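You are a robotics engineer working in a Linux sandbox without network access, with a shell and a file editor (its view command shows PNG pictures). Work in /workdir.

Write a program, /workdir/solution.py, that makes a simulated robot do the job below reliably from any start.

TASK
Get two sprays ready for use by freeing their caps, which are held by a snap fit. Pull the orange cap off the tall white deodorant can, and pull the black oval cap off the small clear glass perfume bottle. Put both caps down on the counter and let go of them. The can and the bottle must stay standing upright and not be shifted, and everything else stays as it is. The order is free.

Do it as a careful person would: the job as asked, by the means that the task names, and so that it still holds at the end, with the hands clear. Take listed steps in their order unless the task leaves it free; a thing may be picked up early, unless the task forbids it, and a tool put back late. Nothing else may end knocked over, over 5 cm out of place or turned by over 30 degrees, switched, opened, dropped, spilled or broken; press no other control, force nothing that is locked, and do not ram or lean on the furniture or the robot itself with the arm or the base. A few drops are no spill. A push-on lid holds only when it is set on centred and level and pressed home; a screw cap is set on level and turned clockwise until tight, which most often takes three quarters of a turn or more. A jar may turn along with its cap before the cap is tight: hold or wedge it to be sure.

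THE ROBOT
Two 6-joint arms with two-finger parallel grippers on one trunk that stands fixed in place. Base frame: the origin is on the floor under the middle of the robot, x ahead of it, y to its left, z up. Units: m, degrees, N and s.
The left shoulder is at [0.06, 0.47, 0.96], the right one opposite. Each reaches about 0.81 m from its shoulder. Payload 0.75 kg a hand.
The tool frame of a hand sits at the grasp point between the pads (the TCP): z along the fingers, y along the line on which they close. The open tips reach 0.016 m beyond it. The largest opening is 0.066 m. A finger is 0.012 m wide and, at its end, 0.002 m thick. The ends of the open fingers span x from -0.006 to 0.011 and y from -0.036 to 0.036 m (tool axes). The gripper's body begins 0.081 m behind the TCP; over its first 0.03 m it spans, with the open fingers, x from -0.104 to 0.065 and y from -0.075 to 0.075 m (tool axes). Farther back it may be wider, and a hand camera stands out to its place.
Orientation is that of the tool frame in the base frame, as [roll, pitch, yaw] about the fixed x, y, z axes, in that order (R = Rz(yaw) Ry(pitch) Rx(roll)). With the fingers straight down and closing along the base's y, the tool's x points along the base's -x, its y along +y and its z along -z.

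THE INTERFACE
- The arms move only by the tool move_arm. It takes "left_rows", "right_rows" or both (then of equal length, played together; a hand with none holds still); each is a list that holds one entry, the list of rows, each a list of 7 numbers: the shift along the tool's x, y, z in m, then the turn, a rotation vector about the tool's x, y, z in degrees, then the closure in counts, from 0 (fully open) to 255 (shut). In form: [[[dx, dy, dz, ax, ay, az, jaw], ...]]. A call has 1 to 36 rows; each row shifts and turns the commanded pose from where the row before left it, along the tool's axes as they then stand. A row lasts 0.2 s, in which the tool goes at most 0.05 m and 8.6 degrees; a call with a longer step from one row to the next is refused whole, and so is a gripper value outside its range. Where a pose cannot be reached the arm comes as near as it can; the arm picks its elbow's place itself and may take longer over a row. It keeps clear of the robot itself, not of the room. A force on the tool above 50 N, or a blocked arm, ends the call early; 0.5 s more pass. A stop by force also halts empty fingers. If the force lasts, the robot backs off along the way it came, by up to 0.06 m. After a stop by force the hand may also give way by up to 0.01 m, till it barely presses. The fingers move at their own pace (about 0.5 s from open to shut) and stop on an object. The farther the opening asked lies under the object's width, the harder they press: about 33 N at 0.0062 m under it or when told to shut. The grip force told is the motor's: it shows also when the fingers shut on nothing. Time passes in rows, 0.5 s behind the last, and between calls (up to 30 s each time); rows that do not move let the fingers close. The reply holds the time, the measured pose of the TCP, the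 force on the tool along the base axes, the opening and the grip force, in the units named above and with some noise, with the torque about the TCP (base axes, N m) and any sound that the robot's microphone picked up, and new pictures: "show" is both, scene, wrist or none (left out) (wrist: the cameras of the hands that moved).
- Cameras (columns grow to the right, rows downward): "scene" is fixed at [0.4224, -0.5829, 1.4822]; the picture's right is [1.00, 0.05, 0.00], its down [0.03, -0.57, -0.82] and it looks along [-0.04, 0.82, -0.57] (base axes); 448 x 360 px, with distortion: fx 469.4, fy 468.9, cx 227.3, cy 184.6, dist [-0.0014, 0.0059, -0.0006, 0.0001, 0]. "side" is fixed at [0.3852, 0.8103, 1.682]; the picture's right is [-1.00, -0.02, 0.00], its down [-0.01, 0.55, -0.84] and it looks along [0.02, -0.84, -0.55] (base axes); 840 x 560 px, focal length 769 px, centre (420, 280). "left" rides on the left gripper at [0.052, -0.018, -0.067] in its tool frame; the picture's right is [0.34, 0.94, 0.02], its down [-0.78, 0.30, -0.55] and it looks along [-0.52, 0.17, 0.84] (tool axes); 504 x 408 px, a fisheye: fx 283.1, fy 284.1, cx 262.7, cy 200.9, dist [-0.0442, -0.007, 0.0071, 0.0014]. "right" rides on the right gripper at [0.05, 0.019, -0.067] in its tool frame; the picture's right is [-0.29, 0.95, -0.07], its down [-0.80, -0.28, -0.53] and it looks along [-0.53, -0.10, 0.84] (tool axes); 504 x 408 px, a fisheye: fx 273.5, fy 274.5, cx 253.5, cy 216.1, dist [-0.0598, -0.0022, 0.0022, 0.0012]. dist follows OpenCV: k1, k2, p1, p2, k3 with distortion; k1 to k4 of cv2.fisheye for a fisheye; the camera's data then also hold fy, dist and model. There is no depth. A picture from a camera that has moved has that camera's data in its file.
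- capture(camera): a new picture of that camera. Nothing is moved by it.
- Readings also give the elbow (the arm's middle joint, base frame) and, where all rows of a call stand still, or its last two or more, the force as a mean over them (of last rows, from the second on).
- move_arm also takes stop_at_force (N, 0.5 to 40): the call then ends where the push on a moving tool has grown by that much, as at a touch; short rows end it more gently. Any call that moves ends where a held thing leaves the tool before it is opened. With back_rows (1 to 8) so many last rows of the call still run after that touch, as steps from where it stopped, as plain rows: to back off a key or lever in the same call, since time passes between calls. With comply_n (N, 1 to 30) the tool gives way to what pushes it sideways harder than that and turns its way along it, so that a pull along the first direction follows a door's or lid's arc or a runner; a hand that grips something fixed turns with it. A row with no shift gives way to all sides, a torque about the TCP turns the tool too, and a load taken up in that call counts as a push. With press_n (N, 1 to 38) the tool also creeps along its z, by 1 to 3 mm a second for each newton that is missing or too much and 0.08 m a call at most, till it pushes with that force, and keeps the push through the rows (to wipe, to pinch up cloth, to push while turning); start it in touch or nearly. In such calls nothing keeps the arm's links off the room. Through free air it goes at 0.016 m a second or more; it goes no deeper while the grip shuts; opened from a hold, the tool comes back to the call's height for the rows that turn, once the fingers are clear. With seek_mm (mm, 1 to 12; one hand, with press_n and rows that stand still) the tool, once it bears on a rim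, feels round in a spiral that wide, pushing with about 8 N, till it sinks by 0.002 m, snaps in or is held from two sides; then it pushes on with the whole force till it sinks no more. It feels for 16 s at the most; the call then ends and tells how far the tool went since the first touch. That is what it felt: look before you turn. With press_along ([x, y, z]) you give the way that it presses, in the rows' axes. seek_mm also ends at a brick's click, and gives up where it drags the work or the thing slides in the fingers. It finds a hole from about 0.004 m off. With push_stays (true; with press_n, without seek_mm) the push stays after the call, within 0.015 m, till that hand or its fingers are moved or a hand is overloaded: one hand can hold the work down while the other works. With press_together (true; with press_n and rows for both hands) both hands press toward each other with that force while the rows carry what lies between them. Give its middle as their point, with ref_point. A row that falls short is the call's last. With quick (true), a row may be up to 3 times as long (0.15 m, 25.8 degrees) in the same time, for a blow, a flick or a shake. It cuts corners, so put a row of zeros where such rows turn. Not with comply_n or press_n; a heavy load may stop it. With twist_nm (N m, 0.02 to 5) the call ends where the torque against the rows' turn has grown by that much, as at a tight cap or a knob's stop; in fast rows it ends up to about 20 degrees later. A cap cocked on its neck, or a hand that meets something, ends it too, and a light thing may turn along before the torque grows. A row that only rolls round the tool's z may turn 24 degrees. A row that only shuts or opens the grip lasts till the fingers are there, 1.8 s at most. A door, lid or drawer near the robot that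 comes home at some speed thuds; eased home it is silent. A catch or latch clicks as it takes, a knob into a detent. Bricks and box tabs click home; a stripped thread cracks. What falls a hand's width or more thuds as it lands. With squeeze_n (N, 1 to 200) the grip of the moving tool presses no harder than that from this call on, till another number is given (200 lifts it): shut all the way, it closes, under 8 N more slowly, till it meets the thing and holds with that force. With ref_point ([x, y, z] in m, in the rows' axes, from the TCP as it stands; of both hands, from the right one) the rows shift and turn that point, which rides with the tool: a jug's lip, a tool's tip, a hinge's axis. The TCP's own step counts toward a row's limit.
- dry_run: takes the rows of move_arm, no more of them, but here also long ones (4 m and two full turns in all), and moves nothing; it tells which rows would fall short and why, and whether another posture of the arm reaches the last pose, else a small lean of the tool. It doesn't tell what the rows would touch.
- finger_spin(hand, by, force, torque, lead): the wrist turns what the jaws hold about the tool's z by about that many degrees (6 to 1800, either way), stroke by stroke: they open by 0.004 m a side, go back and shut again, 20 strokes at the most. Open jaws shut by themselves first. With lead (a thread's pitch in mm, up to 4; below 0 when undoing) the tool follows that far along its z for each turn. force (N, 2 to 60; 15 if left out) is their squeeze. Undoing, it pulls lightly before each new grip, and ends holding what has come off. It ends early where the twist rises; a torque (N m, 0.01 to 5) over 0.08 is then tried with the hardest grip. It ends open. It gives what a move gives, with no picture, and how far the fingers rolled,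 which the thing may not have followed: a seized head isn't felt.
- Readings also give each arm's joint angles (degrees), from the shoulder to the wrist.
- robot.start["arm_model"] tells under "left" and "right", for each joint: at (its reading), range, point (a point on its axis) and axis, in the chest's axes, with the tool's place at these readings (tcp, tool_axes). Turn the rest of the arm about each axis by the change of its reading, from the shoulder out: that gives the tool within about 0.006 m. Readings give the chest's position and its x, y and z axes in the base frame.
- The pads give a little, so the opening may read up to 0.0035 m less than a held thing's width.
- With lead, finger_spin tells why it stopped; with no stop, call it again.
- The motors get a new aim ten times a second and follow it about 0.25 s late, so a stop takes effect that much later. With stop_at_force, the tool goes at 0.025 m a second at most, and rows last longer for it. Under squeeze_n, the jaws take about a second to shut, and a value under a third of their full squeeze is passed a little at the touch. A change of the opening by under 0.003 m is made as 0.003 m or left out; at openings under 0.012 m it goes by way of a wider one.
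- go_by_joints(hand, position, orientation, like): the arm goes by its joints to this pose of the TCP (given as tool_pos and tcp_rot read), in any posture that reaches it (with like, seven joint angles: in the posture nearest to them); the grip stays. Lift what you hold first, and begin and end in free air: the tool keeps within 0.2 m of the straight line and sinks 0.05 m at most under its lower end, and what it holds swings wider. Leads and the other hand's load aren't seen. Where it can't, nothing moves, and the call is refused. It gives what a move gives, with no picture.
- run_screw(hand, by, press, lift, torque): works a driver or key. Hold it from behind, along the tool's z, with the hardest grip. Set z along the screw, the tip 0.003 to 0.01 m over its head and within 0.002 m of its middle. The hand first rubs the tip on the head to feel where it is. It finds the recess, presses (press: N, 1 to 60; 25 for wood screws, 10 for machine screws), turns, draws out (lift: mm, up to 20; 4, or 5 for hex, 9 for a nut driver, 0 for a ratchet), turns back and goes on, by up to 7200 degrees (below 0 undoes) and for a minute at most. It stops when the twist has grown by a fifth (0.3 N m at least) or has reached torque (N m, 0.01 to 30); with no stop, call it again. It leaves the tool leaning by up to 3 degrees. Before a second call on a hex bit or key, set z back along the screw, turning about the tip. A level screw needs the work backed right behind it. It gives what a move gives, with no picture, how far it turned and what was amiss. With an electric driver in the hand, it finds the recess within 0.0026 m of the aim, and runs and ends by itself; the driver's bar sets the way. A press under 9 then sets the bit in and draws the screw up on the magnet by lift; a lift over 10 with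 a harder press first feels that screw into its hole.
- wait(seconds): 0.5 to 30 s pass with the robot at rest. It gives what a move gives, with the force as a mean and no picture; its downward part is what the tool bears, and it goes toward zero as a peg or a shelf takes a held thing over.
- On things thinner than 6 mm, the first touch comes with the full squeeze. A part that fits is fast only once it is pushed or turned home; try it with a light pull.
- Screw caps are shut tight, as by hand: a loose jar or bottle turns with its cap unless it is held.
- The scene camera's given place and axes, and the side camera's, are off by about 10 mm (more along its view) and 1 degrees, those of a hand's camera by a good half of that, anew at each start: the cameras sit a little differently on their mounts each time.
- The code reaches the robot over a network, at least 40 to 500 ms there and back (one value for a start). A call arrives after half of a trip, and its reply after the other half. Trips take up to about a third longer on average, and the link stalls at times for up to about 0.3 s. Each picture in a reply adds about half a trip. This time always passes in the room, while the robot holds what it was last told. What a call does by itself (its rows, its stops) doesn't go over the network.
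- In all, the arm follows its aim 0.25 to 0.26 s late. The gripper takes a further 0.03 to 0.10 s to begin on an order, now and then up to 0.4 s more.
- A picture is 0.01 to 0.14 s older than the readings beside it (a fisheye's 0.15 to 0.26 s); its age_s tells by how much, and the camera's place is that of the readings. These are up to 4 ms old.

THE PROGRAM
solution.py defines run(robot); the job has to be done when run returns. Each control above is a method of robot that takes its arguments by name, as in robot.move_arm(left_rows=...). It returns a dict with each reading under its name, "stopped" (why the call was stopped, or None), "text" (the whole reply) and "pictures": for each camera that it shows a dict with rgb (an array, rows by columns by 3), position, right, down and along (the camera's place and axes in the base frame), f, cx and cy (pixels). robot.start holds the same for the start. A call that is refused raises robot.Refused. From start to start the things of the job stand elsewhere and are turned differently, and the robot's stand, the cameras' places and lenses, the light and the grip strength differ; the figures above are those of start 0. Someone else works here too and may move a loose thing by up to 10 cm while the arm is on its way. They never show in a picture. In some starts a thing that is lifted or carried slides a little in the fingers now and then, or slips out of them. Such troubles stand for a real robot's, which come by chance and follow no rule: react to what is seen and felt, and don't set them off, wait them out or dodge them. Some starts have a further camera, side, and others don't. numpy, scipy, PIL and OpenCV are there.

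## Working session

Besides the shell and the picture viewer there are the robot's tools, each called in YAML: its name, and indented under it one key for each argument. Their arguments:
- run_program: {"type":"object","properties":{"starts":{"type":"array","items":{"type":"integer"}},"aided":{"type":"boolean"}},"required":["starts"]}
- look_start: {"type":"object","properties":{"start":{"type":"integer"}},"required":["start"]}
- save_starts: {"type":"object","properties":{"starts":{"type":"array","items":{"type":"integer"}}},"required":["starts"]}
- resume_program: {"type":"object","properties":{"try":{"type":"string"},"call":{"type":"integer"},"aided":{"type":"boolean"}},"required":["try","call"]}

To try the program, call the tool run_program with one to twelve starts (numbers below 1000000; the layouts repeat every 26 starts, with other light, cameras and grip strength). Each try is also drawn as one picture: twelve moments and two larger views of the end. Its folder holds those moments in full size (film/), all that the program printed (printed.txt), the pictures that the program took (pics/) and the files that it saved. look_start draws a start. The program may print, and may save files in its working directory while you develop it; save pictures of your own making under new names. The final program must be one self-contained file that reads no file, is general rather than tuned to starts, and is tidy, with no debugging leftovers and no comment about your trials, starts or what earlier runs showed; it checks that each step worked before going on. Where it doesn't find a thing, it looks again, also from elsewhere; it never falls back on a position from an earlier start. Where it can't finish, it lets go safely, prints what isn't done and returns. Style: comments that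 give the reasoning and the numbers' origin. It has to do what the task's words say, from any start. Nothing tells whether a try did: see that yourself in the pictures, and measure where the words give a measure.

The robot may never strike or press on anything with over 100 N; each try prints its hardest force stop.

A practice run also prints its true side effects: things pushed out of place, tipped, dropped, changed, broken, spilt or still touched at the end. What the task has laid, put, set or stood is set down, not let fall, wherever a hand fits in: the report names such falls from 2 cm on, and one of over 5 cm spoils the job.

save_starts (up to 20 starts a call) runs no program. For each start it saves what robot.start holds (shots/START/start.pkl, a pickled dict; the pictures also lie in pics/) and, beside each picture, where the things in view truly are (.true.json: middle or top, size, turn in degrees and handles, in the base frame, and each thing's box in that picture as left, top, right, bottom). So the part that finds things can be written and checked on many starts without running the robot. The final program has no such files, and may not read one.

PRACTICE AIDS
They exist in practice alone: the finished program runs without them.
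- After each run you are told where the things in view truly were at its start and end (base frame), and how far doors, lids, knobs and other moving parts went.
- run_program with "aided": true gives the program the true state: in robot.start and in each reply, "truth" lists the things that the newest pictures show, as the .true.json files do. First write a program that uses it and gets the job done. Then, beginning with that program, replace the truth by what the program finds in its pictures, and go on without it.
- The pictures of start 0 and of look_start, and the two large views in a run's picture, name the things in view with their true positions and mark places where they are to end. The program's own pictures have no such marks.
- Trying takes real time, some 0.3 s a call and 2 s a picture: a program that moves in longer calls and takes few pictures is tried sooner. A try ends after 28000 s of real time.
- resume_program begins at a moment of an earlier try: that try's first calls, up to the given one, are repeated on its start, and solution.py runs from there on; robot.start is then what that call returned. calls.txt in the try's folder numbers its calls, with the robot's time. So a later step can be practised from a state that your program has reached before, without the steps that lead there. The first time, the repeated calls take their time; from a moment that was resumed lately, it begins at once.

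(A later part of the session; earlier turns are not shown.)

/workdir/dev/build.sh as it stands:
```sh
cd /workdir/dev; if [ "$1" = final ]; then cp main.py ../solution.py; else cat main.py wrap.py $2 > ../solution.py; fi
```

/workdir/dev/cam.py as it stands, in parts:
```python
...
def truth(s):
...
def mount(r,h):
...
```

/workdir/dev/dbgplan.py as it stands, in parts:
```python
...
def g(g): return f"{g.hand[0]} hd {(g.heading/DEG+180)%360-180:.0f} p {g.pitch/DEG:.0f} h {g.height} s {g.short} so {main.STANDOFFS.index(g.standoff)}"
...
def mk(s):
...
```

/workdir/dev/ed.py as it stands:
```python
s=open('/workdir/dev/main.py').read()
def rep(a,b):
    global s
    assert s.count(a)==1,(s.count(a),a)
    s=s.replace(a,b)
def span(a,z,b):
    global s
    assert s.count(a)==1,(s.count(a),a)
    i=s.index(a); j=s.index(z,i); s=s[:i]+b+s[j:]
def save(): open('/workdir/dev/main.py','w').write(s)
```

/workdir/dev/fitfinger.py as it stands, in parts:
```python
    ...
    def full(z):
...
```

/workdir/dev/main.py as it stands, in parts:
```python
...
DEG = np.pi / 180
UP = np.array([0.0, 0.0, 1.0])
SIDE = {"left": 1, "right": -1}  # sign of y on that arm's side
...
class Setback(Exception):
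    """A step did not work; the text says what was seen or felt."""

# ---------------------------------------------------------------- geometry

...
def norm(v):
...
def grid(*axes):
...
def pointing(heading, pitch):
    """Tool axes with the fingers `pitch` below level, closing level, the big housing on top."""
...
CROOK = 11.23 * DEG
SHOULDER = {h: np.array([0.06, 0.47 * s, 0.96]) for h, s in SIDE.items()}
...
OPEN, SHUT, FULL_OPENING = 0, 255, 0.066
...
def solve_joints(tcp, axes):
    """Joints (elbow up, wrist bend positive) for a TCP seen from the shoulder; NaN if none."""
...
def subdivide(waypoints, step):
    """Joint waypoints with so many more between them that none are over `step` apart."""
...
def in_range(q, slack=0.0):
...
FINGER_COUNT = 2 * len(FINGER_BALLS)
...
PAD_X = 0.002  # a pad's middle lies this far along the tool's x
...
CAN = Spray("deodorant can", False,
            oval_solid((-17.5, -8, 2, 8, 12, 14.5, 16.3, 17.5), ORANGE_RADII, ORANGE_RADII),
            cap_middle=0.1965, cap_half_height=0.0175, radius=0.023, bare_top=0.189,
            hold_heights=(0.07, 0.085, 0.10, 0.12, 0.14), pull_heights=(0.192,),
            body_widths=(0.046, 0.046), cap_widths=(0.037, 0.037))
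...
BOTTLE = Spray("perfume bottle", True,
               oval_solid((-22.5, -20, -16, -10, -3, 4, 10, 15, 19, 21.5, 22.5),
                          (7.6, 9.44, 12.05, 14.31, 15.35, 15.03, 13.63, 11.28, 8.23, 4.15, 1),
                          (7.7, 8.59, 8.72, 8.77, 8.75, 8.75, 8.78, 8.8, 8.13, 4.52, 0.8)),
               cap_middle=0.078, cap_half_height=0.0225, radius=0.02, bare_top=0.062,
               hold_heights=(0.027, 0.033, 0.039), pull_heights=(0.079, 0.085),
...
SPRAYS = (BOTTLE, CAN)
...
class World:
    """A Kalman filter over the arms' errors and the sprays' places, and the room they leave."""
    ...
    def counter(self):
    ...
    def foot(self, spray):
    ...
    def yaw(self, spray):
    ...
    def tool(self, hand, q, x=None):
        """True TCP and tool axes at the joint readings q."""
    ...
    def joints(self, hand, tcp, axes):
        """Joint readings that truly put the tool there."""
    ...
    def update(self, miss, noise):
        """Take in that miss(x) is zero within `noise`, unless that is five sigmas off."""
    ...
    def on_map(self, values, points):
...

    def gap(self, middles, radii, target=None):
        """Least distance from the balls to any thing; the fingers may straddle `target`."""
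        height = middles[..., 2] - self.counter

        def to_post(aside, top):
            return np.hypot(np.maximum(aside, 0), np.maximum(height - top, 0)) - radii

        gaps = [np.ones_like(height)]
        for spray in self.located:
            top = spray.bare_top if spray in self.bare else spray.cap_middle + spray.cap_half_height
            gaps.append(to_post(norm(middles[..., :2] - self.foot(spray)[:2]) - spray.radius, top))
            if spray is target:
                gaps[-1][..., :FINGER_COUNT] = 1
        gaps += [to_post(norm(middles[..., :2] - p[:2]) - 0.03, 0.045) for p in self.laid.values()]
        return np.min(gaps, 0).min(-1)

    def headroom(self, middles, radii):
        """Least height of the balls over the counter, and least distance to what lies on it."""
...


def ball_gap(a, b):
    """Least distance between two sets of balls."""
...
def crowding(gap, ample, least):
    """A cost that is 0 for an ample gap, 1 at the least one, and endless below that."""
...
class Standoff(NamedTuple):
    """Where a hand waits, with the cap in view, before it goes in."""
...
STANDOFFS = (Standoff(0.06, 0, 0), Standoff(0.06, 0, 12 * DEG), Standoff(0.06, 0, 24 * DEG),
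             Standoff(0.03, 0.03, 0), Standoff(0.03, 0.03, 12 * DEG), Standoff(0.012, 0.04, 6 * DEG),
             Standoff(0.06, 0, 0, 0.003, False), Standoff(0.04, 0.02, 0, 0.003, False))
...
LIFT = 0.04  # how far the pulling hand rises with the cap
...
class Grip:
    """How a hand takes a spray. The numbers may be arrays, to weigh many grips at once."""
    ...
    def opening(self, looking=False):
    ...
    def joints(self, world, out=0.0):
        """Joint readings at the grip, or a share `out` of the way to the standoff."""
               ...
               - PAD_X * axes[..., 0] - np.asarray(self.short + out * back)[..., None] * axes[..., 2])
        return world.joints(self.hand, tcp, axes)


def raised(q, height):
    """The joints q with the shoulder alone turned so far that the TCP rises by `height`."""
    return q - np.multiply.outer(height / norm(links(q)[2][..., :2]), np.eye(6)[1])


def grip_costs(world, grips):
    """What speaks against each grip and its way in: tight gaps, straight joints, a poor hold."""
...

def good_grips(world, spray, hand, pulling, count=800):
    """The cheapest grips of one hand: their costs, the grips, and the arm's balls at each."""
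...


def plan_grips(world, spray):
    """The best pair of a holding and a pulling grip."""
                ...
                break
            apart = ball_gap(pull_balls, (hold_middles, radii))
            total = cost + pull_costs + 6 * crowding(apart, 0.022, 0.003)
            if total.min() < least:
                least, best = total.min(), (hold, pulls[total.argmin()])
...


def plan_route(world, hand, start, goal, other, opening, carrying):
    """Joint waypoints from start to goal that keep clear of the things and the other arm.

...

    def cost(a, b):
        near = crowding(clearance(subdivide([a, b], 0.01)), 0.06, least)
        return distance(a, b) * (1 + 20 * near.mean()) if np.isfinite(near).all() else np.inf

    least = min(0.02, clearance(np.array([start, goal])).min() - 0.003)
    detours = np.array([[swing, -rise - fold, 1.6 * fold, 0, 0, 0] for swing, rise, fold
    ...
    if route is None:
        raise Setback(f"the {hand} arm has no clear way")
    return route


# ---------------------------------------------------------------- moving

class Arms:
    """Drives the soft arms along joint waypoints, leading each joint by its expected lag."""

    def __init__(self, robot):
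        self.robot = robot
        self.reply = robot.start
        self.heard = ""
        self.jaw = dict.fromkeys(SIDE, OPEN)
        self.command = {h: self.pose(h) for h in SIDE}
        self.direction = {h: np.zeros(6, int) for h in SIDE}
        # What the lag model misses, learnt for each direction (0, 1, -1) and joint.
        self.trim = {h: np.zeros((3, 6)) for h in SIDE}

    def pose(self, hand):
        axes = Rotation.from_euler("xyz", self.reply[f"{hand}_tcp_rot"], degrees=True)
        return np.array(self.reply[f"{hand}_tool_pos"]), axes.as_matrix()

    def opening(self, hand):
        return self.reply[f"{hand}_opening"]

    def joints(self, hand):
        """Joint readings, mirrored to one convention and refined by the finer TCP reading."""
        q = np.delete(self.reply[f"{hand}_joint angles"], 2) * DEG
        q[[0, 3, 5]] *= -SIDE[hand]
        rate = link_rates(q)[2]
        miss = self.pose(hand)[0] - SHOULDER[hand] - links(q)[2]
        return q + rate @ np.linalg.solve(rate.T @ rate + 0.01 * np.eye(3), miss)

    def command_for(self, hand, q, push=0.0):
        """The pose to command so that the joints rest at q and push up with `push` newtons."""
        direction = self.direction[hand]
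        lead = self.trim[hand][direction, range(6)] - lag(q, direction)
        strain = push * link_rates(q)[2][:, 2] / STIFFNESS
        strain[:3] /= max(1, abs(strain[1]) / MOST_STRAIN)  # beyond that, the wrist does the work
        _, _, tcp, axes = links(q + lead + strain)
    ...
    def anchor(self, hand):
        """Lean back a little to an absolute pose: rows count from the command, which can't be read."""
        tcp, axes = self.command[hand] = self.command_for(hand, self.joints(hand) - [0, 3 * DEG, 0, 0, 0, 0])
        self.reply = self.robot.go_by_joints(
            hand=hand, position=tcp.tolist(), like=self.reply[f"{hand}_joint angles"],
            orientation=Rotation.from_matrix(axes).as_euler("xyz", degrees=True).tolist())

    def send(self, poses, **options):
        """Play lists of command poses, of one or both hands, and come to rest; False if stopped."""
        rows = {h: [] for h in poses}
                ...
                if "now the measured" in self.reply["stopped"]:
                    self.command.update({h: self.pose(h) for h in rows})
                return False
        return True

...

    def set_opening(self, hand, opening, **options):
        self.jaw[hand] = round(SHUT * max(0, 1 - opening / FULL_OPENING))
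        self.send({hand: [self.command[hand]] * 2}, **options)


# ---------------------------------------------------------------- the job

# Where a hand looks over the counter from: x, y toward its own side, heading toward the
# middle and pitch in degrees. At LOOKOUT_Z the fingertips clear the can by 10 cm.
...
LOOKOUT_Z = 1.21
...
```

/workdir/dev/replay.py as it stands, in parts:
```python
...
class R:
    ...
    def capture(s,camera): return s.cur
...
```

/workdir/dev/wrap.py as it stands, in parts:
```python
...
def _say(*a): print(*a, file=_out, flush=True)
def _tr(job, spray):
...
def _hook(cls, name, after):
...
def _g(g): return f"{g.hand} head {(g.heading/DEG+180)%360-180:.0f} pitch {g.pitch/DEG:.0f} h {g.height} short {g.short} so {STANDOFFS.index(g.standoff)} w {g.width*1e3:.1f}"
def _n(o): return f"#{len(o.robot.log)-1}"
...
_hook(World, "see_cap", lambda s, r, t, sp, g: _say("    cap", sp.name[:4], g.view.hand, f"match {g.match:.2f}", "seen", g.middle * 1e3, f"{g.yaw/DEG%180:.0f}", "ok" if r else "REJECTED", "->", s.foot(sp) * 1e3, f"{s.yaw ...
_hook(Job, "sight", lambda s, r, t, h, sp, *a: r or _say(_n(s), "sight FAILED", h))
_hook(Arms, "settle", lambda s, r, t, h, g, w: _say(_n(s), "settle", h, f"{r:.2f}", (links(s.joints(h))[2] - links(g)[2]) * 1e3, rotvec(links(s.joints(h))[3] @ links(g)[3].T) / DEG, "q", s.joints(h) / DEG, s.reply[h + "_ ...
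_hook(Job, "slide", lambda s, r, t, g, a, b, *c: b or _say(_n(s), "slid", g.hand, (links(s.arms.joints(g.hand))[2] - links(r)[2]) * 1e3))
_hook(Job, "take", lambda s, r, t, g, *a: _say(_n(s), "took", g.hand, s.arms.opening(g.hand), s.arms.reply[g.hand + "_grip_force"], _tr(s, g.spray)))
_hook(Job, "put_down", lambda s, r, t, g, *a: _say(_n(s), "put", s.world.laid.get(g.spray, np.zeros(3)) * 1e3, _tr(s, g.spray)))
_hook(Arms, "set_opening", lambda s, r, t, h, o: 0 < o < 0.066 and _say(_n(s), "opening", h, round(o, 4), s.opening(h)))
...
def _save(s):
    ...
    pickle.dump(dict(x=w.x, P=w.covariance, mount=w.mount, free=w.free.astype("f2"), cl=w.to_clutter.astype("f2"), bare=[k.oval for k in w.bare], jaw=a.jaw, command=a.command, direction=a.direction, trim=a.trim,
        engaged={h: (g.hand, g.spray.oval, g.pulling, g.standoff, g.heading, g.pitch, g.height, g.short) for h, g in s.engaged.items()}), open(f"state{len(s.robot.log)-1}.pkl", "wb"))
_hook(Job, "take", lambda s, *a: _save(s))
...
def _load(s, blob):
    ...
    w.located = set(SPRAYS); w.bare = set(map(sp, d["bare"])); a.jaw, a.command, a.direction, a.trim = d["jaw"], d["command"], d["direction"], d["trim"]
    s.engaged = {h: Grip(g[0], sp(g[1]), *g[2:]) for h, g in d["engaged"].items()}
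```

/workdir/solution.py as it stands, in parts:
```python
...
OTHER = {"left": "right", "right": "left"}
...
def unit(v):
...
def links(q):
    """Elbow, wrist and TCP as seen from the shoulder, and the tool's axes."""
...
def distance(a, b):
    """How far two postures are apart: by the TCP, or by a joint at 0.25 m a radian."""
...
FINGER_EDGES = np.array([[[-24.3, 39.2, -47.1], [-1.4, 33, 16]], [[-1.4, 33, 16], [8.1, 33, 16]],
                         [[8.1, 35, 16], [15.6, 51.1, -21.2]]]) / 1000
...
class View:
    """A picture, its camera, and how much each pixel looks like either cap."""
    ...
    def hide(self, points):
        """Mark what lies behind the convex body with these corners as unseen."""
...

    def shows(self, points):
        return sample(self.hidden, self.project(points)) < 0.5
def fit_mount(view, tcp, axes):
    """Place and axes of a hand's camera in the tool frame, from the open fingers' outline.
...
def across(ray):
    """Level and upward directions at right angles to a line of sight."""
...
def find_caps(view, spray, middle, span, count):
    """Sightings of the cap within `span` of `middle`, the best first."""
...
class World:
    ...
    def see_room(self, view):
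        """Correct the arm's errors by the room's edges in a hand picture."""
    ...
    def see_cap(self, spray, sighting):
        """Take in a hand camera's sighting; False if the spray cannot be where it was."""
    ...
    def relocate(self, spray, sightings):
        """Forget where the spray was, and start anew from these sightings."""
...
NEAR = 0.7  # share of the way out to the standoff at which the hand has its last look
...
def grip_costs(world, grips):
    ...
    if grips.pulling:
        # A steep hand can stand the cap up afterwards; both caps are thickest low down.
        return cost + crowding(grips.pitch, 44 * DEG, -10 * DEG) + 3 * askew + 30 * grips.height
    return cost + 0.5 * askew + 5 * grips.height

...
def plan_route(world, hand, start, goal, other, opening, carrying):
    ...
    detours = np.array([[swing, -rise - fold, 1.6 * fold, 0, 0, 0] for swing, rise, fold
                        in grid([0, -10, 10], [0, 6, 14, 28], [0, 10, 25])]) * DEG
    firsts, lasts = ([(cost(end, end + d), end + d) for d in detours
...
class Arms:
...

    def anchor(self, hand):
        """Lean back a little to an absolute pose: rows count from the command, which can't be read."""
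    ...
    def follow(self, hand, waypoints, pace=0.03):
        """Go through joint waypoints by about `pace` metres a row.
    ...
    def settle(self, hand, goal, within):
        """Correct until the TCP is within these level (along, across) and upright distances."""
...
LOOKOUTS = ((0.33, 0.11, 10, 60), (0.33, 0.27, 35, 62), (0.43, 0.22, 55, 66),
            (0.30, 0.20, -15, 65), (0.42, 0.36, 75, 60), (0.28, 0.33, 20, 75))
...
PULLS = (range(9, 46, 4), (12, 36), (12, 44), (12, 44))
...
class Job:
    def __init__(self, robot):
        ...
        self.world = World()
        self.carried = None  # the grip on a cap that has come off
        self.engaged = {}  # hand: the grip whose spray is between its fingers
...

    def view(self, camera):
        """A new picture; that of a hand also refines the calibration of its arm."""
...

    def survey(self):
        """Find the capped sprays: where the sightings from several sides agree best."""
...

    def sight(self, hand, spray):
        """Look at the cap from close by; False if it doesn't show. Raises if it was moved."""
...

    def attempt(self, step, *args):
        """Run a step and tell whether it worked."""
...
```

```bash
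cd /workdir/dev; python3 - <<'E'
from ed import *
# ---- World.gap
span("    def gap(self, middles, radii, target=None):","    def headroom",'''    def to_post(self, middles, radii, foot, radius, top):
        """Distance from each ball to an upright cylinder on the counter."""
        aside = norm(middles[..., :2] - foot[:2]) - radius
        return np.hypot(aside.clip(0), (middles[..., 2] - self.counter - top).clip(0)) - radii

    def to_spray(self, middles, radii, spray, wider=0.0):
        top = spray.bare_top if spray in self.bare else spray.cap_middle + spray.cap_half_height
        return self.to_post(middles, radii, self.foot(spray), spray.radius + wider, top)

    def gap(self, middles, radii, target=None):
        """Least distance from the balls to any thing; the fingers may straddle `target`."""
        gaps = [np.ones(middles.shape[:-1])]
        for spray in self.located:
            gaps.append(self.to_spray(middles, radii, spray))
            if spray is target:
                gaps[-1][..., :FINGER_COUNT] = 1
        gaps += [self.to_post(middles, radii, spot, 0.03, 0.045) for spot in self.laid.values()]
        return np.min(gaps, 0).min(-1)

''')
# ---- Grip
rep('''        return world.joints(self.hand, tcp, axes)


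def raised''','''        return world.joints(self.hand, tcp, axes)

    def balls(self, world):
        return world.balls(self.hand, self.joints(world), self.width)


def raised''')
span("def good_grips(","def plan_grips",'''def pair_cost(balls, other_balls):
    return 6 * crowding(ball_gap(balls, other_balls), 0.022, 0.003)


def shorts(spray, pulling):
    """Depths of grip to choose from. Any deeper on the orange cap, the tips would pinch the can."""
    return [0.009] if pulling and not spray.oval else [0, 0.004, 0.007, 0.01, 0.014]


def good_grips(world, spray, hand, pulling, count=800):
    """The cheapest grips of one hand: their costs, the grips, and the arm's balls at each."""
    radial = world.heading(hand, world.foot(spray)) - world.yaw(spray) * spray.oval
    if spray.oval and not pulling:
        headings = np.arange(4) * 90 * DEG  # square to the glass, or the grip would turn it
    else:
        headings = radial + np.sinh(np.linspace(-2, 2, 61)) * 22 * DEG  # finest straight ahead
    pitches = np.arange(-4, 73, 4) if pulling else np.arange(0, 45, 2 if spray.oval else 6)
    table = grid(headings, pitches * DEG, spray.pull_heights if pulling else spray.hold_heights,
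                 shorts(spray, pulling))
    costs = np.array([grip_costs(world, Grip(hand, spray, pulling, standoff, *table.T)) + 0.2 * rank
                      for rank, standoff in enumerate(STANDOFFS)])
    best = [k for k in np.argsort(costs.min(0))[:count] if np.isfinite(costs[:, k].min())]
    return (costs.min(0)[best],
            [Grip(hand, spray, pulling, STANDOFFS[costs[:, k].argmin()], *table[k]) for k in best],
            Grip(hand, spray, pulling, STANDOFFS[0], *table[best].T).balls(world))


''')
rep('''            apart = ball_gap(pull_balls, (hold_middles, radii))
            total = cost + pull_costs + 6 * crowding(apart, 0.022, 0.003)
''','''            total = cost + pull_costs + pair_cost(pull_balls, (hold_middles, radii))
''')
span("def plan_route(","    def cost(a, b):",'''def refine(world, grip, partner):
    """The best grip in nearly the same posture, now that the spray's place is known better."""
    leeway = np.arange(-4, 5) * DEG * (grip.pulling or not grip.spray.oval)
    headings, depths = grid(grip.heading + leeway, shorts(grip.spray, grip.pulling)).T
    grips = replace(grip, heading=headings, short=depths)
    cost = grip_costs(world, grips) + pair_cost(grips.balls(world), partner.balls(world))
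    k = cost.argmin()
    return replace(grip, heading=headings[k], short=depths[k]) if cost[k] < np.inf else grip


def clearance(world, balls, other_arm):
    """Least distance from an arm's balls to anything, with a bonus where heights alone count."""
    over_counter, to_clutter = world.headroom(*balls)
    to_wall = (0.70 - balls[0][..., 0] - balls[1]).min(-1)  # tall things stand along the wall
    return np.min([world.gap(*balls), ball_gap(balls, other_arm), over_counter + 0.01,
                   to_clutter + 0.02, to_wall], 0)


def plan_route(world, hand, start, goal, other_arm, opening):
    """Joint waypoints from start to goal that keep clear of the things and the other arm.

    Either end may first be raised, drawn in or swung aside; the cheapest such way wins.
    """
    def room(q):
        return clearance(world, world.balls(hand, q, opening), other_arm)

''')
rep("crowding(clearance(subdivide([a, b], 0.01)), 0.06, least)","crowding(room(subdivide([a, b], 0.01)), 0.06, least)")
rep("min(0.02, clearance(np.array([start, goal])).min() - 0.003)","min(0.02, room(np.array([start, goal])).min() - 0.003)")
rep('''        raise Setback(f"the {hand} arm has no clear way")
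    return route
''','''        raise Setback(f"the {hand} arm has no clear way")
    return route


def landings(grip):
    """Ways to set a pulled cap down: the hand's pitch, the TCP's height at the touch, a cost."""
    spray = grip.spray
    cap = spray.cap_shape + (spray.cap_middle - grip.height) * UP
    cap = cap @ pointing(grip.heading, grip.pitch) + [PAD_X, 0, grip.short]
    # Under 38 degrees of pitch the hand's camera would meet the counter. The squat cap
    # rights itself from that lean. The slim one stands up to 10 degrees; beyond that it
    # ends on its side, and the more gently the flatter it is laid.
    leans = np.arange(0, 91, 15) * DEG * spray.oval
    for pitch in np.unique(np.clip(grip.pitch + leans, 38 * DEG, 90 * DEG)):
        lean = pitch - grip.pitch
        yield (pitch, -(cap @ pointing(0, pitch)[2]).min(),
               (0.3 + 1.5 * np.cos(lean)) * (spray.oval and lean > 10.5 * DEG))


def plan_put_down(world, hand, start, other_arm, opening, ways):
    """TCP and tool axes at which to leave a cap, and the joints above that spot.

    The cap goes level to over the spot and then straight down: by a short way over the
    counter, so that it would not end on the floor if it slipped.
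    """
    tcp, held = world.tool(hand, start)
    x, y, way, radial = grid(world.MAP_X[::3], world.MAP_Y[::3], range(len(ways)), [0, 0.5, 1]).T
    pitch, height, cost = np.array(ways)[way.astype(int)].T
    spots = np.c_[x, y, world.counter + height]
    heading = np.arctan2(-held[0, 1], held[1, 1])
    axes = pointing(heading + radial * (world.heading(hand, spots) - heading), pitch)
    low, high = (world.joints(hand, p, axes) for p in (spots, np.c_[x, y, np.full(len(x), tcp[2])]))
    cost += (10 * norm((spots - tcp)[:, :2]) + 4 * crowding(world.on_map(world.free, spots), 0.09, 0.03)
             + crowding(low[:, 2], 50 * DEG, CROOK) + 0.3 * abs(high - start).max(1))
    for waiting in world.located - world.bare:
        cost += 2 * crowding(norm(spots - world.foot(waiting)), 0.2, 0)
    usable = np.flatnonzero(in_range(low) & in_range(high) & np.isfinite(cost))
    least, best = np.inf, None
    tightest = min(0.012, clearance(world, world.balls(hand, start, opening, True), other_arm) - 0.002)
    for k in sorted(usable, key=lambda k: cost[k]):
        if cost[k] >= least:
            break
        middles, radii = world.balls(hand, subdivide([start, high[k], low[k]], 0.015), opening, True)
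        room = np.minimum(world.gap(middles, radii), ball_gap((middles, radii), other_arm))
        total = (cost[k] + 3 * crowding(room, 0.04, tightest).mean()
                 + 4 * crowding(room[-1], 0.06, 0.02))
        if total < least:
            least, best = total, k
    if best is None:
        raise Setback("no bare patch of counter is in reach")
    return spots[best], axes[best], high[best]
''')
# ---- Arms
rep('''        self.command = {h: self.pose(h) for h in SIDE}
''','''        self.command = {h: self.pose(h) for h in SIDE}
        self.adrift = set(SIDE)  # arms whose commanded pose is known only roughly
''')
rep('''        """Lean back a little to an absolute pose: rows count from the command, which can't be read."""
        tcp, axes = self.command[hand] = self.command_for(hand, self.joints(hand) - [0, 3 * DEG, 0, 0, 0, 0])
''','''        """Rise a little to an absolute pose: rows count from the command, which can't be read."""
        tcp, axes = self.command_for(hand, raised(self.joints(hand), 0.02))
''')
rep('''.as_euler("xyz", degrees=True).tolist())
''','''.as_euler("xyz", degrees=True).tolist())
        self.command[hand] = tcp, axes
        self.adrift.discard(hand)
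''')
rep('''                    self.command.update({h: self.pose(h) for h in rows})
''','''                    self.command, self.adrift = {h: self.pose(h) for h in SIDE}, set(SIDE)
''')
span("    def set_opening(","# ----------",'''    def set_opening(self, hand, opening, **options):
        jaw = round(SHUT * float(np.clip(1 - opening / FULL_OPENING, 0, 1)))
        if options or jaw != self.jaw[hand]:
            self.jaw[hand] = jaw
            self.send({hand: [self.command[hand]] * 2}, **options)


''')
save()
E
cat > testput.py <<'E'
from dbgplan import *
for s in map(int,sys.argv[1:]):
    w=mk(s); T=cam.truth(s); o=[]
    cells=grid(w.MAP_X,w.MAP_Y).reshape(len(w.MAP_X),-1,2); plain=(cells[...,0]>.31)&(cells[...,0]<.58)
    w.free,w.to_clutter=(w.CELL*cv2.distanceTransform(np.uint8(m),cv2.DIST_L2,5) for m in (plain,plain|(cells[...,0]<.4)))
    for sp in SPRAYS:
        try:
            a,b=plan_grips(w,sp); b=refine(w,b,a); a=refine(w,a,b); t=time.time()
            look={h:solve_joints(np.array([.33,.27*SIDE[h],LOOKOUT_Z])-SHOULDER[h],pointing(-35*SIDE[h]*DEG,62*DEG)) for h in SIDE}
            for G,oth in ((b,w.balls(a.hand,look[a.hand])),(a,w.balls(b.hand,look[b.hand])),(b,a.balls(w))):
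                plan_route(w,G.hand,look[G.hand],G.joints(w,1),oth,G.opening(True))
            w.bare.add(sp); t=time.time()
            spot,axes,high=plan_put_down(w,b.hand,raised(b.joints(w),LIFT),a.balls(w),b.width,list(landings(b))); w.laid[sp]=spot
            o.append(f"{g(b)} -> {((spot-w.foot(sp))*1e3).round()} p {np.degrees(np.arcsin(-axes[2,2])):.0f} {time.time()-t:.0f}s")
        except Setback as e: o.append(str(e))
    print(s,' || '.join(o),flush=True)
E
export OMP_NUM_THREADS=1; python3 testput.py $(seq 0 12) > p1.txt 2>&1 & python3 testput.py $(seq 13 25) >p2.txt 2>&1; wait; cat p1.txt p2.txt
```

```text
0 l hd 51 p 20 h 0.085 s 0.004 so 0 -> [-109.   45.   31.] p 65 0s || r hd 45 p 48 h 0.192 s 0.009 so 0 -> [ -73. -205.   21.] p 48 0s
1 l hd 26 p 20 h 0.085 s 0.004 so 1 -> [-55.  82.  34.] p 50 0s || r hd 57 p 56 h 0.192 s 0.009 so 0 -> [ 119. -100.   22.] p 56 0s
2 r hd 180 p 68 h 0.085 s 0.004 so 0 -> [  -8. -108.   34.] p 68 0s || r hd 57 p 60 h 0.192 s 0.009 so 0 -> [ 12. -96.  22.] p 60 0s
3 l hd 8 p 20 h 0.085 s 0.004 so 0 -> [-56.  98.  31.] p 65 0s || r hd 41 p 0 h 0.192 s 0.009 so 0 -> [-178.  -15.   29.] p 38 0s
4 l hd 29 p 44 h 0.085 s 0.004 so 0 -> [-87.  29.  34.] p 44 0s || r hd 59 p 52 h 0.192 s 0.009 so 0 -> [  14. -310.   21.] p 52 0s
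5 l hd 24 p 20 h 0.085 s 0.004 so 0 -> [-41.  96.  34.] p 50 0s || l hd -39 p 72 h 0.192 s 0.009 so 0 -> [ 14. 139.  22.] p 72 0s
6 l hd -3 p 24 h 0.085 s 0.004 so 0 -> [ 20. 109.  34.] p 54 0s || r hd 63 p 44 h 0.192 s 0.009 so 0 -> [  33. -148.   21.] p 44 0s
7 r hd -180 p 68 h 0.085 s 0.004 so 0 -> [  -6. -104.   34.] p 68 0s || r hd 61 p 56 h 0.192 s 0.009 so 0 -> [ 31. -95.  22.] p 56 0s
8 l hd 52 p 20 h 0.085 s 0.004 so 4 -> [-93.  12.  34.] p 38 1s || l hd -55 p 64 h 0.192 s 0.009 so 0 -> [ 96. 139.  22.] p 64 0s
9 l hd 2 p 60 h 0.085 s 0.004 so 0 -> [-60.  74.  34.] p 60 0s || l hd -42 p 56 h 0.192 s 0.009 so 0 -> [ 22. 127.  22.] p 56 0s
10 r hd -162 p 60 h 0.085 s 0.0 so 0 -> [  33. -101.   30.] p 60 0s || r hd 48 p 60 h 0.192 s 0.009 so 0 -> [-112.   24.   22.] p 60 0s
11 l hd 14 p 36 h 0.085 s 0.004 so 0 -> [-36.  99.  34.] p 38 0s || r hd 45 p 44 h 0.192 s 0.009 so 0 -> [ -55. -233.   21.] p 44 0s
12 r hd 180 p 68 h 0.085 s 0.004 so 0 -> [ 27. -99.  34.] p 68 0s || the two hands cannot both get at the deodorant can where it stands
13 the left arm has no clear way || l hd -56 p 68 h 0.192 s 0.009 so 0 -> [ 99. 126.  22.] p 68 0s
14 l hd 4 p 16 h 0.085 s 0.004 so 0 -> [-37. 103.  31.] p 61 0s || l hd -37 p 44 h 0.192 s 0.009 so 0 -> [-24. 119.  21.] p 44 0s
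15 l hd 67 p 32 h 0.085 s 0.004 so 0 -> [-84.  34.  34.] p 38 2s || r hd 51 p 60 h 0.192 s 0.009 so 0 -> [  23. -183.   22.] p 60 0s
16 l hd 39 p 8 h 0.085 s 0.007 so 0 -> [-101.   73.   33.] p 53 0s || r hd 60 p 48 h 0.192 s 0.009 so 0 -> [ 96. -78.  21.] p 48 0s
17 l hd 22 p 8 h 0.085 s 0.01 so 0 -> [-77.  85.  35.] p 53 0s || r hd 55 p 40 h 0.192 s 0.009 so 0 -> [-97. -22.  20.] p 40 0s
18 l hd 94 p 24 h 0.085 s 0.01 so 6 -> [-110.   12.   38.] p 38 1s || r hd 46 p 44 h 0.192 s 0.009 so 0 -> [ -40. -159.   21.] p 44 0s
19 l hd 14 p 16 h 0.085 s 0.004 so 1 -> [-46.  95.  34.] p 46 0s || r hd 61 p 44 h 0.192 s 0.009 so 0 -> [ 95. -76.  21.] p 44 0s
20 l hd 58 p 8 h 0.085 s 0.007 so 6 -> [-103.   27.   35.] p 38 2s || r hd 43 p 52 h 0.192 s 0.009 so 0 -> [ -30. -173.   21.] p 52 0s
21 l hd 8 p 36 h 0.085 s 0.004 so 0 -> [-66.  73.  34.] p 38 0s || l hd -41 p 56 h 0.192 s 0.009 so 0 -> [-71.  81.  22.] p 56 0s
22 l hd 31 p 44 h 0.085 s 0.004 so 3 -> [-82.  12.  34.] p 44 1s || r hd 55 p 60 h 0.192 s 0.009 so 0 -> [  -7. -277.   22.] p 60 0s
23 l hd 22 p 28 h 0.085 s 0.004 so 1 -> [-51.  88.  34.] p 38 0s || l hd -34 p 44 h 0.192 s 0.009 so 0 -> [-43. 118.  21.] p 44 0s
24 r hd -156 p 60 h 0.085 s 0.0 so 0 -> [  12. -111.   30.] p 60 0s || l hd -36 p 56 h 0.192 s 0.009 so 0 -> [-90.  56.  22.] p 56 0s
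25 l hd 16 p 56 h 0.085 s 0.004 so 3 -> [-108.  -34.   34.] p 56 0s || r hd 54 p 44 h 0.192 s 0.009 so 0 -> [  30. -250.   21.] p 44 0s
```

```bash
cd /workdir/dev; cat > t13.py <<'E'
from dbgplan import *
np.set_printoptions(precision=0,suppress=True,linewidth=200)
w=mk(13); a,b=plan_grips(w,BOTTLE); print(g(a),g(b)); q=b.joints(w,1); print(q/DEG)
for d in (0,1,2,4,6,8,10,14,20):
    B=w.balls('left',q-np.eye(6)[1]*d*DEG); t=w.to_spray(*B,CAN); print(d,round(t.min()*1e3),t.argmin(),(B[0][t.argmin()]-w.foot(CAN))*1e3,round(w.to_spray(*B,BOTTLE).min()*1e3),round(ball_gap(B,a.balls(w))*1e3))
w.bare.add(CAN); a,b=plan_grips(w,BOTTLE); print(g(a),g(b),w.gap(*b.balls(w),BOTTLE))
E
python3 t13.py
```

```text
r hd -180 p 36 h 0.027 s 0.007 so 0 l hd -5 p 16 h 0.085 s 0.0 so 5
[-49.  64.  23. -55.  47.  62.]
0 9 22 [  9. -50. 157.] 22 41
1 8 22 [  8. -49. 168.] 33 36
2 7 22 [  7. -48. 179.] 45 32
4 5 22 [  6. -46. 201.] 70 31
6 3 22 [  3. -44. 223.] 89 41
8 16 22 [  0. -40. 244.] 108 58
10 34 22 [ -3. -36. 265.] 128 79
14 51 30 [ 42. -47. 264.] 172 126
20 105 30 [ 29. -33. 331.] 240 199
r hd -180 p 36 h 0.027 s 0.007 so 0 l hd -5 p 16 h 0.085 s 0.0 so 5 0.012136129886375309
```

```bash
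cd /workdir/dev; python3 - <<'E'
from ed import *
rep("in grid([0, -10, 10], [0, 6, 14, 28], [0, 10, 25])","in grid([0, -3, 3, -10, 10], [0, 6, 14, 28], [0, 10, 25])")
rep('''        # A steep hand can stand the cap up afterwards; both caps are thickest low down.
        return cost + crowding(grips.pitch, 44 * DEG, -10 * DEG) + 3 * askew + 30 * grips.height
''','''        # A steep hand can stand the cap up afterwards. The black cap's edges taper upward.
        high = grips.height - min(grips.spray.pull_heights)
        return cost + crowding(grips.pitch, 44 * DEG, -10 * DEG) + (1 + 60 * high) * (1 + 3 * askew)
''')
span("    def view(self, camera):","    def survey",'''    def arm_balls(self, hand):
        return self.world.balls(hand, self.arms.joints(hand), self.arms.opening(hand))

    def view(self, camera):
        """A new picture with the robot masked out; that of a hand also calibrates its arm."""
        view = View(self.robot.capture(camera=camera)["pictures"][camera])
        if camera in SIDE:
            world, opening = self.world, self.arms.opening(camera)
            view.hand, view.joints = camera, self.arms.joints(camera)
            if opening > FULL_OPENING - 0.0005 and world.mount[camera][2] < 0.9:
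                mounts = world.mount[camera], fit_mount(view, *self.arms.pose(camera))
                world.mount[camera] = max(mounts, key=lambda mount: mount[2])
            world.see_room(view)
            tcp, axes = world.tool(camera, view.joints)
            finger = np.vstack([*FINGER_EDGES, [-0.03, 0.042, -0.07], [0.025, 0.07, -0.05]])
            finger[:, 1] -= (FULL_OPENING - opening) / 2
            for side in (1, -1):
                view.hide(tcp + finger * [1, side, 1] @ axes.T)
        for hand in SIDE.keys() - {camera}:
            view.hide_balls(*self.arm_balls(hand))
        return view

''')
rep('''    def shows(self, points):''','''    def hide_balls(self, middles, radii):
        a = np.linspace(0, 2 * np.pi, 12, endpoint=False)[:, None]
        for middle, radius in zip(middles, radii):
            ray = unit(middle - self.position)
            if ray @ self.axes[:, 2] > 0.2:  # no camera sees farther to the side
                level, upward = across(ray)
                self.hide(middle + radius * (level * np.cos(a) + upward * np.sin(a)))

    def shows(self, points):''')
span("    def sight(self, hand, spray):","    def attempt(",'''    def sight(self, spray, views):
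        """Find the cap again; False if it doesn't show. Raises if it shows only elsewhere."""
        world = self.world
        expected = world.foot(spray) + spray.cap_middle * UP
        for span, count, enough in ((0.025, 1, 0.6), (0.14, 3, 0.8)):
            found = [s for view in views
                     for s in find_caps(view, spray, expected, np.array([span, span, 0.025]), count)[:1]]
            if sum(s.match > enough and world.see_cap(spray, s) for s in found):
                return True
        if any(s.match > 0.8 for s in found):
            world.relocate(spray, [max(found, key=lambda s: s.match)])
            raise Setback(f"the {spray.name} is no longer where it was")
        return False

    def loose_sprays(self):
        """The capped sprays that no hand holds: someone may move them at any time."""
        busy = self.world.bare | {grip.spray for grip in self.engaged.values()}
        return [spray for spray in SPRAYS if spray in self.world.located - busy]

    # -- going places

    def travel(self, hand, goal, wary=False):
        """Go to these joints; if `wary`, look again before coming within 10 cm of a loose spray."""
        world, arms = self.world, self.arms
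        if not in_range(goal, 4 * DEG):
            raise Setback(f"the {hand} arm does not reach")
        start = arms.joints(hand)
        route = plan_route(world, hand, start, goal, self.arm_balls(OTHER[hand]), arms.opening(hand))
        way = subdivide([start, *route], 0.025)[1:]
        near = [world.to_spray(*world.balls(hand, way), spray, 0.1).min(1) < 0.01
                for spray in self.loose_sprays() * wary]
        for number, leg in enumerate(np.split(way, sorted({n.argmax() for n in near if n.any()}))):
            if number:
                views = [self.view(h) for h in SIDE if h not in self.engaged]
                for spray in self.loose_sprays():
                    self.sight(spray, views)
            if len(leg):
                arms.follow(hand, leg)

    def go_to_lookout(self, hand, number=1):
        x, y, heading, pitch = LOOKOUTS[number]
        goal = solve_joints(np.array([x, y * SIDE[hand], LOOKOUT_Z]) - SHOULDER[hand],
                            pointing(-heading * SIDE[hand] * DEG, pitch * DEG))
        if distance(self.arms.joints(hand), goal) > 0.04:
            self.travel(hand, goal)
        if hand in self.arms.adrift:
            self.arms.anchor(hand)
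        self.arms.set_opening(hand, FULL_OPENING)

    def slide(self, grip, start, end):
        """Move slowly along a grip's way in, between two shares of the standoff."""
        way = [grip.joints(self.world, out) for out in np.linspace(start, end, 5)[1:]]
        if not in_range(np.array(way), 4 * DEG).all():
            raise Setback(f"the {grip.hand} arm does not reach")
        self.arms.follow(grip.hand, way, pace=0.012)
        return way[-1]

    def line_up(self, grip, partner):
        """Bring the hand before the spray, sight the cap from two distances and refine the grip."""
        self.arms.set_opening(grip.hand, grip.opening(looking=True))
        self.travel(grip.hand, grip.joints(self.world, 1), wary=True)
        if not self.sight(grip.spray, [self.view(grip.hand)]):
            raise Setback(f"the {grip.hand} hand does not see the cap of the {grip.spray.name}")
        grip = refine(self.world, grip, partner)
        self.slide(grip, 1, NEAR)
        self.sight(grip.spray, [self.view(grip.hand)])
        return refine(self.world, grip, partner)

    def take(self, grip, start):
        """Go in, shut the fingers, and check by their opening what they hold."""
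        arms, hand = self.arms, grip.hand
        arms.set_opening(hand, grip.opening())
        self.engaged[hand] = grip
        goal = self.slide(grip, start, 0)
        # Off to one side, the fingers would drag the spray; too high, they get the cap's taper.
        upright = 0.0015 if grip.pulling and not grip.spray.oval else 0.003
        if arms.settle(hand, goal, (0.003, 0.001, upright)) > 3:
            raise Setback(f"the {hand} hand does not get to its place at the {grip.spray.name}")
        arms.set_opening(hand, 0, squeeze_n=7)  # under 8 N the fingers close slowly
        arms.set_opening(hand, 0, squeeze_n=200)
        # The pads give by up to 3.5 mm, and a thin cap by about as much.
        if not -0.007 < arms.opening(hand) - grip.width < 0.002:
            raise Setback(f"the {hand} hand shut to {arms.opening(hand)} m at the {grip.spray.name}")

    def withdraw(self, hand):
        grip = self.engaged.pop(hand)
        self.arms.set_opening(hand, grip.opening())
        self.slide(grip, 0, 1)

    # -- the steps

    def pull(self, holder, puller, forces):
        """Pull with one force after another while the holder bears down; True if the cap came."""
        arms = self.arms
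        gripped = {h: arms.joints(h) for h in SIDE}
        apart, width = arms.pose(puller)[0][2] - arms.pose(holder)[0][2], arms.opening(puller)
        for hand in SIDE:
            arms.relax(hand)
        arms.heard = ""
        for force in forces:
            # The pulling arm's gears swallow a good quarter of the force.
            arms.send({holder: [arms.command_for(holder, gripped[holder], -0.75 * force - 3)],
                       puller: [arms.command_for(puller, gripped[puller], force)]})
            risen = arms.pose(puller)[0][2] - arms.pose(holder)[0][2] - apart
            # Pads that slide up a cap close as it tapers; those that take it along do not.
            sliding = arms.opening(puller) < width - 0.0006
            freed = "pop" in arms.heard or (risen > 0.02 and not sliding)
            if freed or (risen > 0.004 and sliding):
                break
        gripped[puller] = arms.joints(puller)
        easing = np.linspace(force, 0, 5)[1:]
        arms.send({holder: [arms.command_for(holder, gripped[holder], -0.75 * f - 3) for f in easing],
                   puller: [arms.command_for(puller, gripped[puller], f * (not freed)) for f in easing]})
        return freed

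    def put_down(self):
        """Set the carried cap on a bare patch of counter near by, and let go."""
        world, arms = self.world, self.arms
        hand, spray, ways = self.carried
        width = arms.opening(hand)
        if width < 0.008:  # half of the slimmer cap
            self.carried = None
            raise Setback(f"the cap of the {spray.name} has slipped out of the fingers")
        spot, axes, above = plan_put_down(world, hand, arms.joints(hand), self.arm_balls(OTHER[hand]),
                                          width, ways)
        arms.follow(hand, [above, world.joints(hand, spot + 0.02 * UP, axes)], pace=0.02)
        # The force reading is too rough for a touch: the counter is where the hand stops sinking.
        ground = arms.pose(hand)[0][2] - 0.02
        for rest in np.arange(0.012, -0.02, -0.003):
            arms.send({hand: [arms.command_for(hand, world.joints(hand, spot + rest * UP, axes))]})
            if arms.pose(hand)[0][2] - ground - rest > 0.003 + max(rest, 0) / 2:
                break
        arms.set_opening(hand, width + 0.005)  # by a hair first, so that the cap settles
        arms.set_opening(hand, width + 0.025)
        self.carried = None
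        world.laid[spray] = spot
        arms.follow(hand, [world.joints(hand, spot - 0.03 * axes[:, 2] + 0.03 * UP, axes)], pace=0.012)

    def uncap(self, spray):
        world = self.world
        if spray not in world.located:
            raise Setback(f"the {spray.name} is not to be seen")
        hold, pull = plan_grips(world, spray)
        # The puller takes its bearings first: later the dark holder stands behind the cap.
        self.go_to_lookout(hold.hand)
        pull = self.line_up(pull, hold)
        self.slide(pull, NEAR, 1)
        self.go_to_lookout(pull.hand)
        hold = self.line_up(refine(world, hold, pull), pull)
        self.take(hold, NEAR)
        pull = refine(world, pull, hold)
        self.arms.set_opening(pull.hand, pull.opening())
        self.travel(pull.hand, pull.joints(world, 1), wary=True)
        pull = refine(world, pull, hold)
        for forces in PULLS:
            self.take(pull, 1)
            if self.pull(hold.hand, pull.hand, forces):
                break
            self.withdraw(pull.hand)
        else:
            raise Setback(f"the fingers keep sliding on the cap of the {spray.name}")
        self.carried = pull.hand, spray, list(landings(self.engaged.pop(pull.hand)))
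        world.bare.add(spray)
        q = self.arms.joints(pull.hand)
        risen = (links(q)[2] - links(pull.joints(world))[2])[2]
        self.arms.follow(pull.hand, [raised(q, max(0, LIFT - risen))], pace=0.008)

    def clear_hands(self):
        """Put down what is carried, let go of the spray, the holder last, and lift both hands."""
        if self.carried:
            self.put_down()
        for grip in sorted(self.engaged.values(), key=lambda grip: not grip.pulling):
            if OTHER[grip.hand] not in self.engaged:
                self.go_to_lookout(OTHER[grip.hand])
            self.withdraw(grip.hand)
        for hand in SIDE:
            self.go_to_lookout(hand)

''')
rep("self.carried = None  # the grip on a cap that has come off","self.carried = None  # the hand with a loose cap, its spray, and the ways to set it down")
rep('''    def anchor(self, hand):''','''    def relax(self, hand):
        """From now on aim mid-way in the joints' friction, where they push least on a held thing."""
        self.trim[hand][0] = self.trim[hand][self.direction[hand], range(6)]
        self.direction[hand][:] = 0

    def anchor(self, hand):''')
rep('''        self.adrift.discard(hand)
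''','''        self.trim[hand][:] = 0
        self.adrift.discard(hand)
''')
save()
w=open('wrap.py').read()
w=w.replace('''_hook(Job, "sight", lambda s, r, t, h, sp, *a: r or _say(_n(s), "sight FAILED", h))''','''_hook(Job, "sight", lambda s, r, t, sp, v: r or _say(_n(s), "sight FAILED", sp.name, [x.hand for x in v]))''')
w=w.replace('''_hook(Job, "put_down", lambda s, r, t, g, *a: _say(_n(s), "put", s.world.laid.get(g.spray, np.zeros(3)) * 1e3, _tr(s, g.spray)))''','''def _put(s, r, t):
    sp = list(s.world.laid)[-1]; h = next(k for k in s.robot.log[-1][1] if "rows" in k)[:-5]
    _say(_n(s), "put", s.world.laid[sp] * 1e3, np.array([x[2].get(h + "_tool_pos", [0] * 3)[2] for x in s.robot.log[-11:-1]]) * 1e3, _tr(s, sp))
_hook(Job, "put_down", _put)''')
w=w.replace('''_say(_n(s), "took", g.hand,''','''_say(_n(s), "took", _g(g),''').replace("g.pulling, g.standoff,","g.pulling, tuple(g.standoff),").replace("Grip(g[0], sp(g[1]), *g[2:])","Grip(g[0], sp(g[1]), g[2], Standoff(*g[3]), *g[4:])")
open('wrap.py','w').write(w)
E
sh build.sh dev; python3 -m pyflakes ../solution.py; python3 testput.py 13
```

```text
13 l hd -5 p 16 h 0.085 s 0.0 so 5 -> [87. 96. 32.] p 38 6s || l hd -56 p 68 h 0.192 s 0.009 so 0 -> [ 99. 126.  22.] p 68 0s
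python3.13: No module named pyflakes
```

```bash
cd /workdir/dev; python3 - <<'E'
from ed import *
span('''        apart, width = arms.pose(puller)''','''        gripped[puller] = arms.joints(puller)''','''        before = {h: (arms.pose(h)[0][2], arms.opening(h)) for h in SIDE}
        for hand in SIDE:
            arms.relax(hand)
        arms.heard = ""
        for force in forces:
            # The pulling arm's gears swallow a good quarter of the force.
            arms.send({holder: [arms.command_for(holder, gripped[holder], -0.75 * force - 3)],
                       puller: [arms.command_for(puller, gripped[puller], force)]})
            risen = {h: arms.pose(h)[0][2] - before[h][0] for h in SIDE}
            firm = risen[holder] > -0.004 and all(arms.opening(h) > before[h][1] - 0.0006 for h in SIDE)
            # A cap pops and jumps. Sliding pads creep, and close as the cap tapers.
            freed = "pop" in arms.heard or (firm and risen[puller] - risen[holder] > 0.015)
            if freed or risen[puller] - risen[holder] > 0.004:
                break
''')
save()
E
sh build.sh dev
```

```text
(no output)
```

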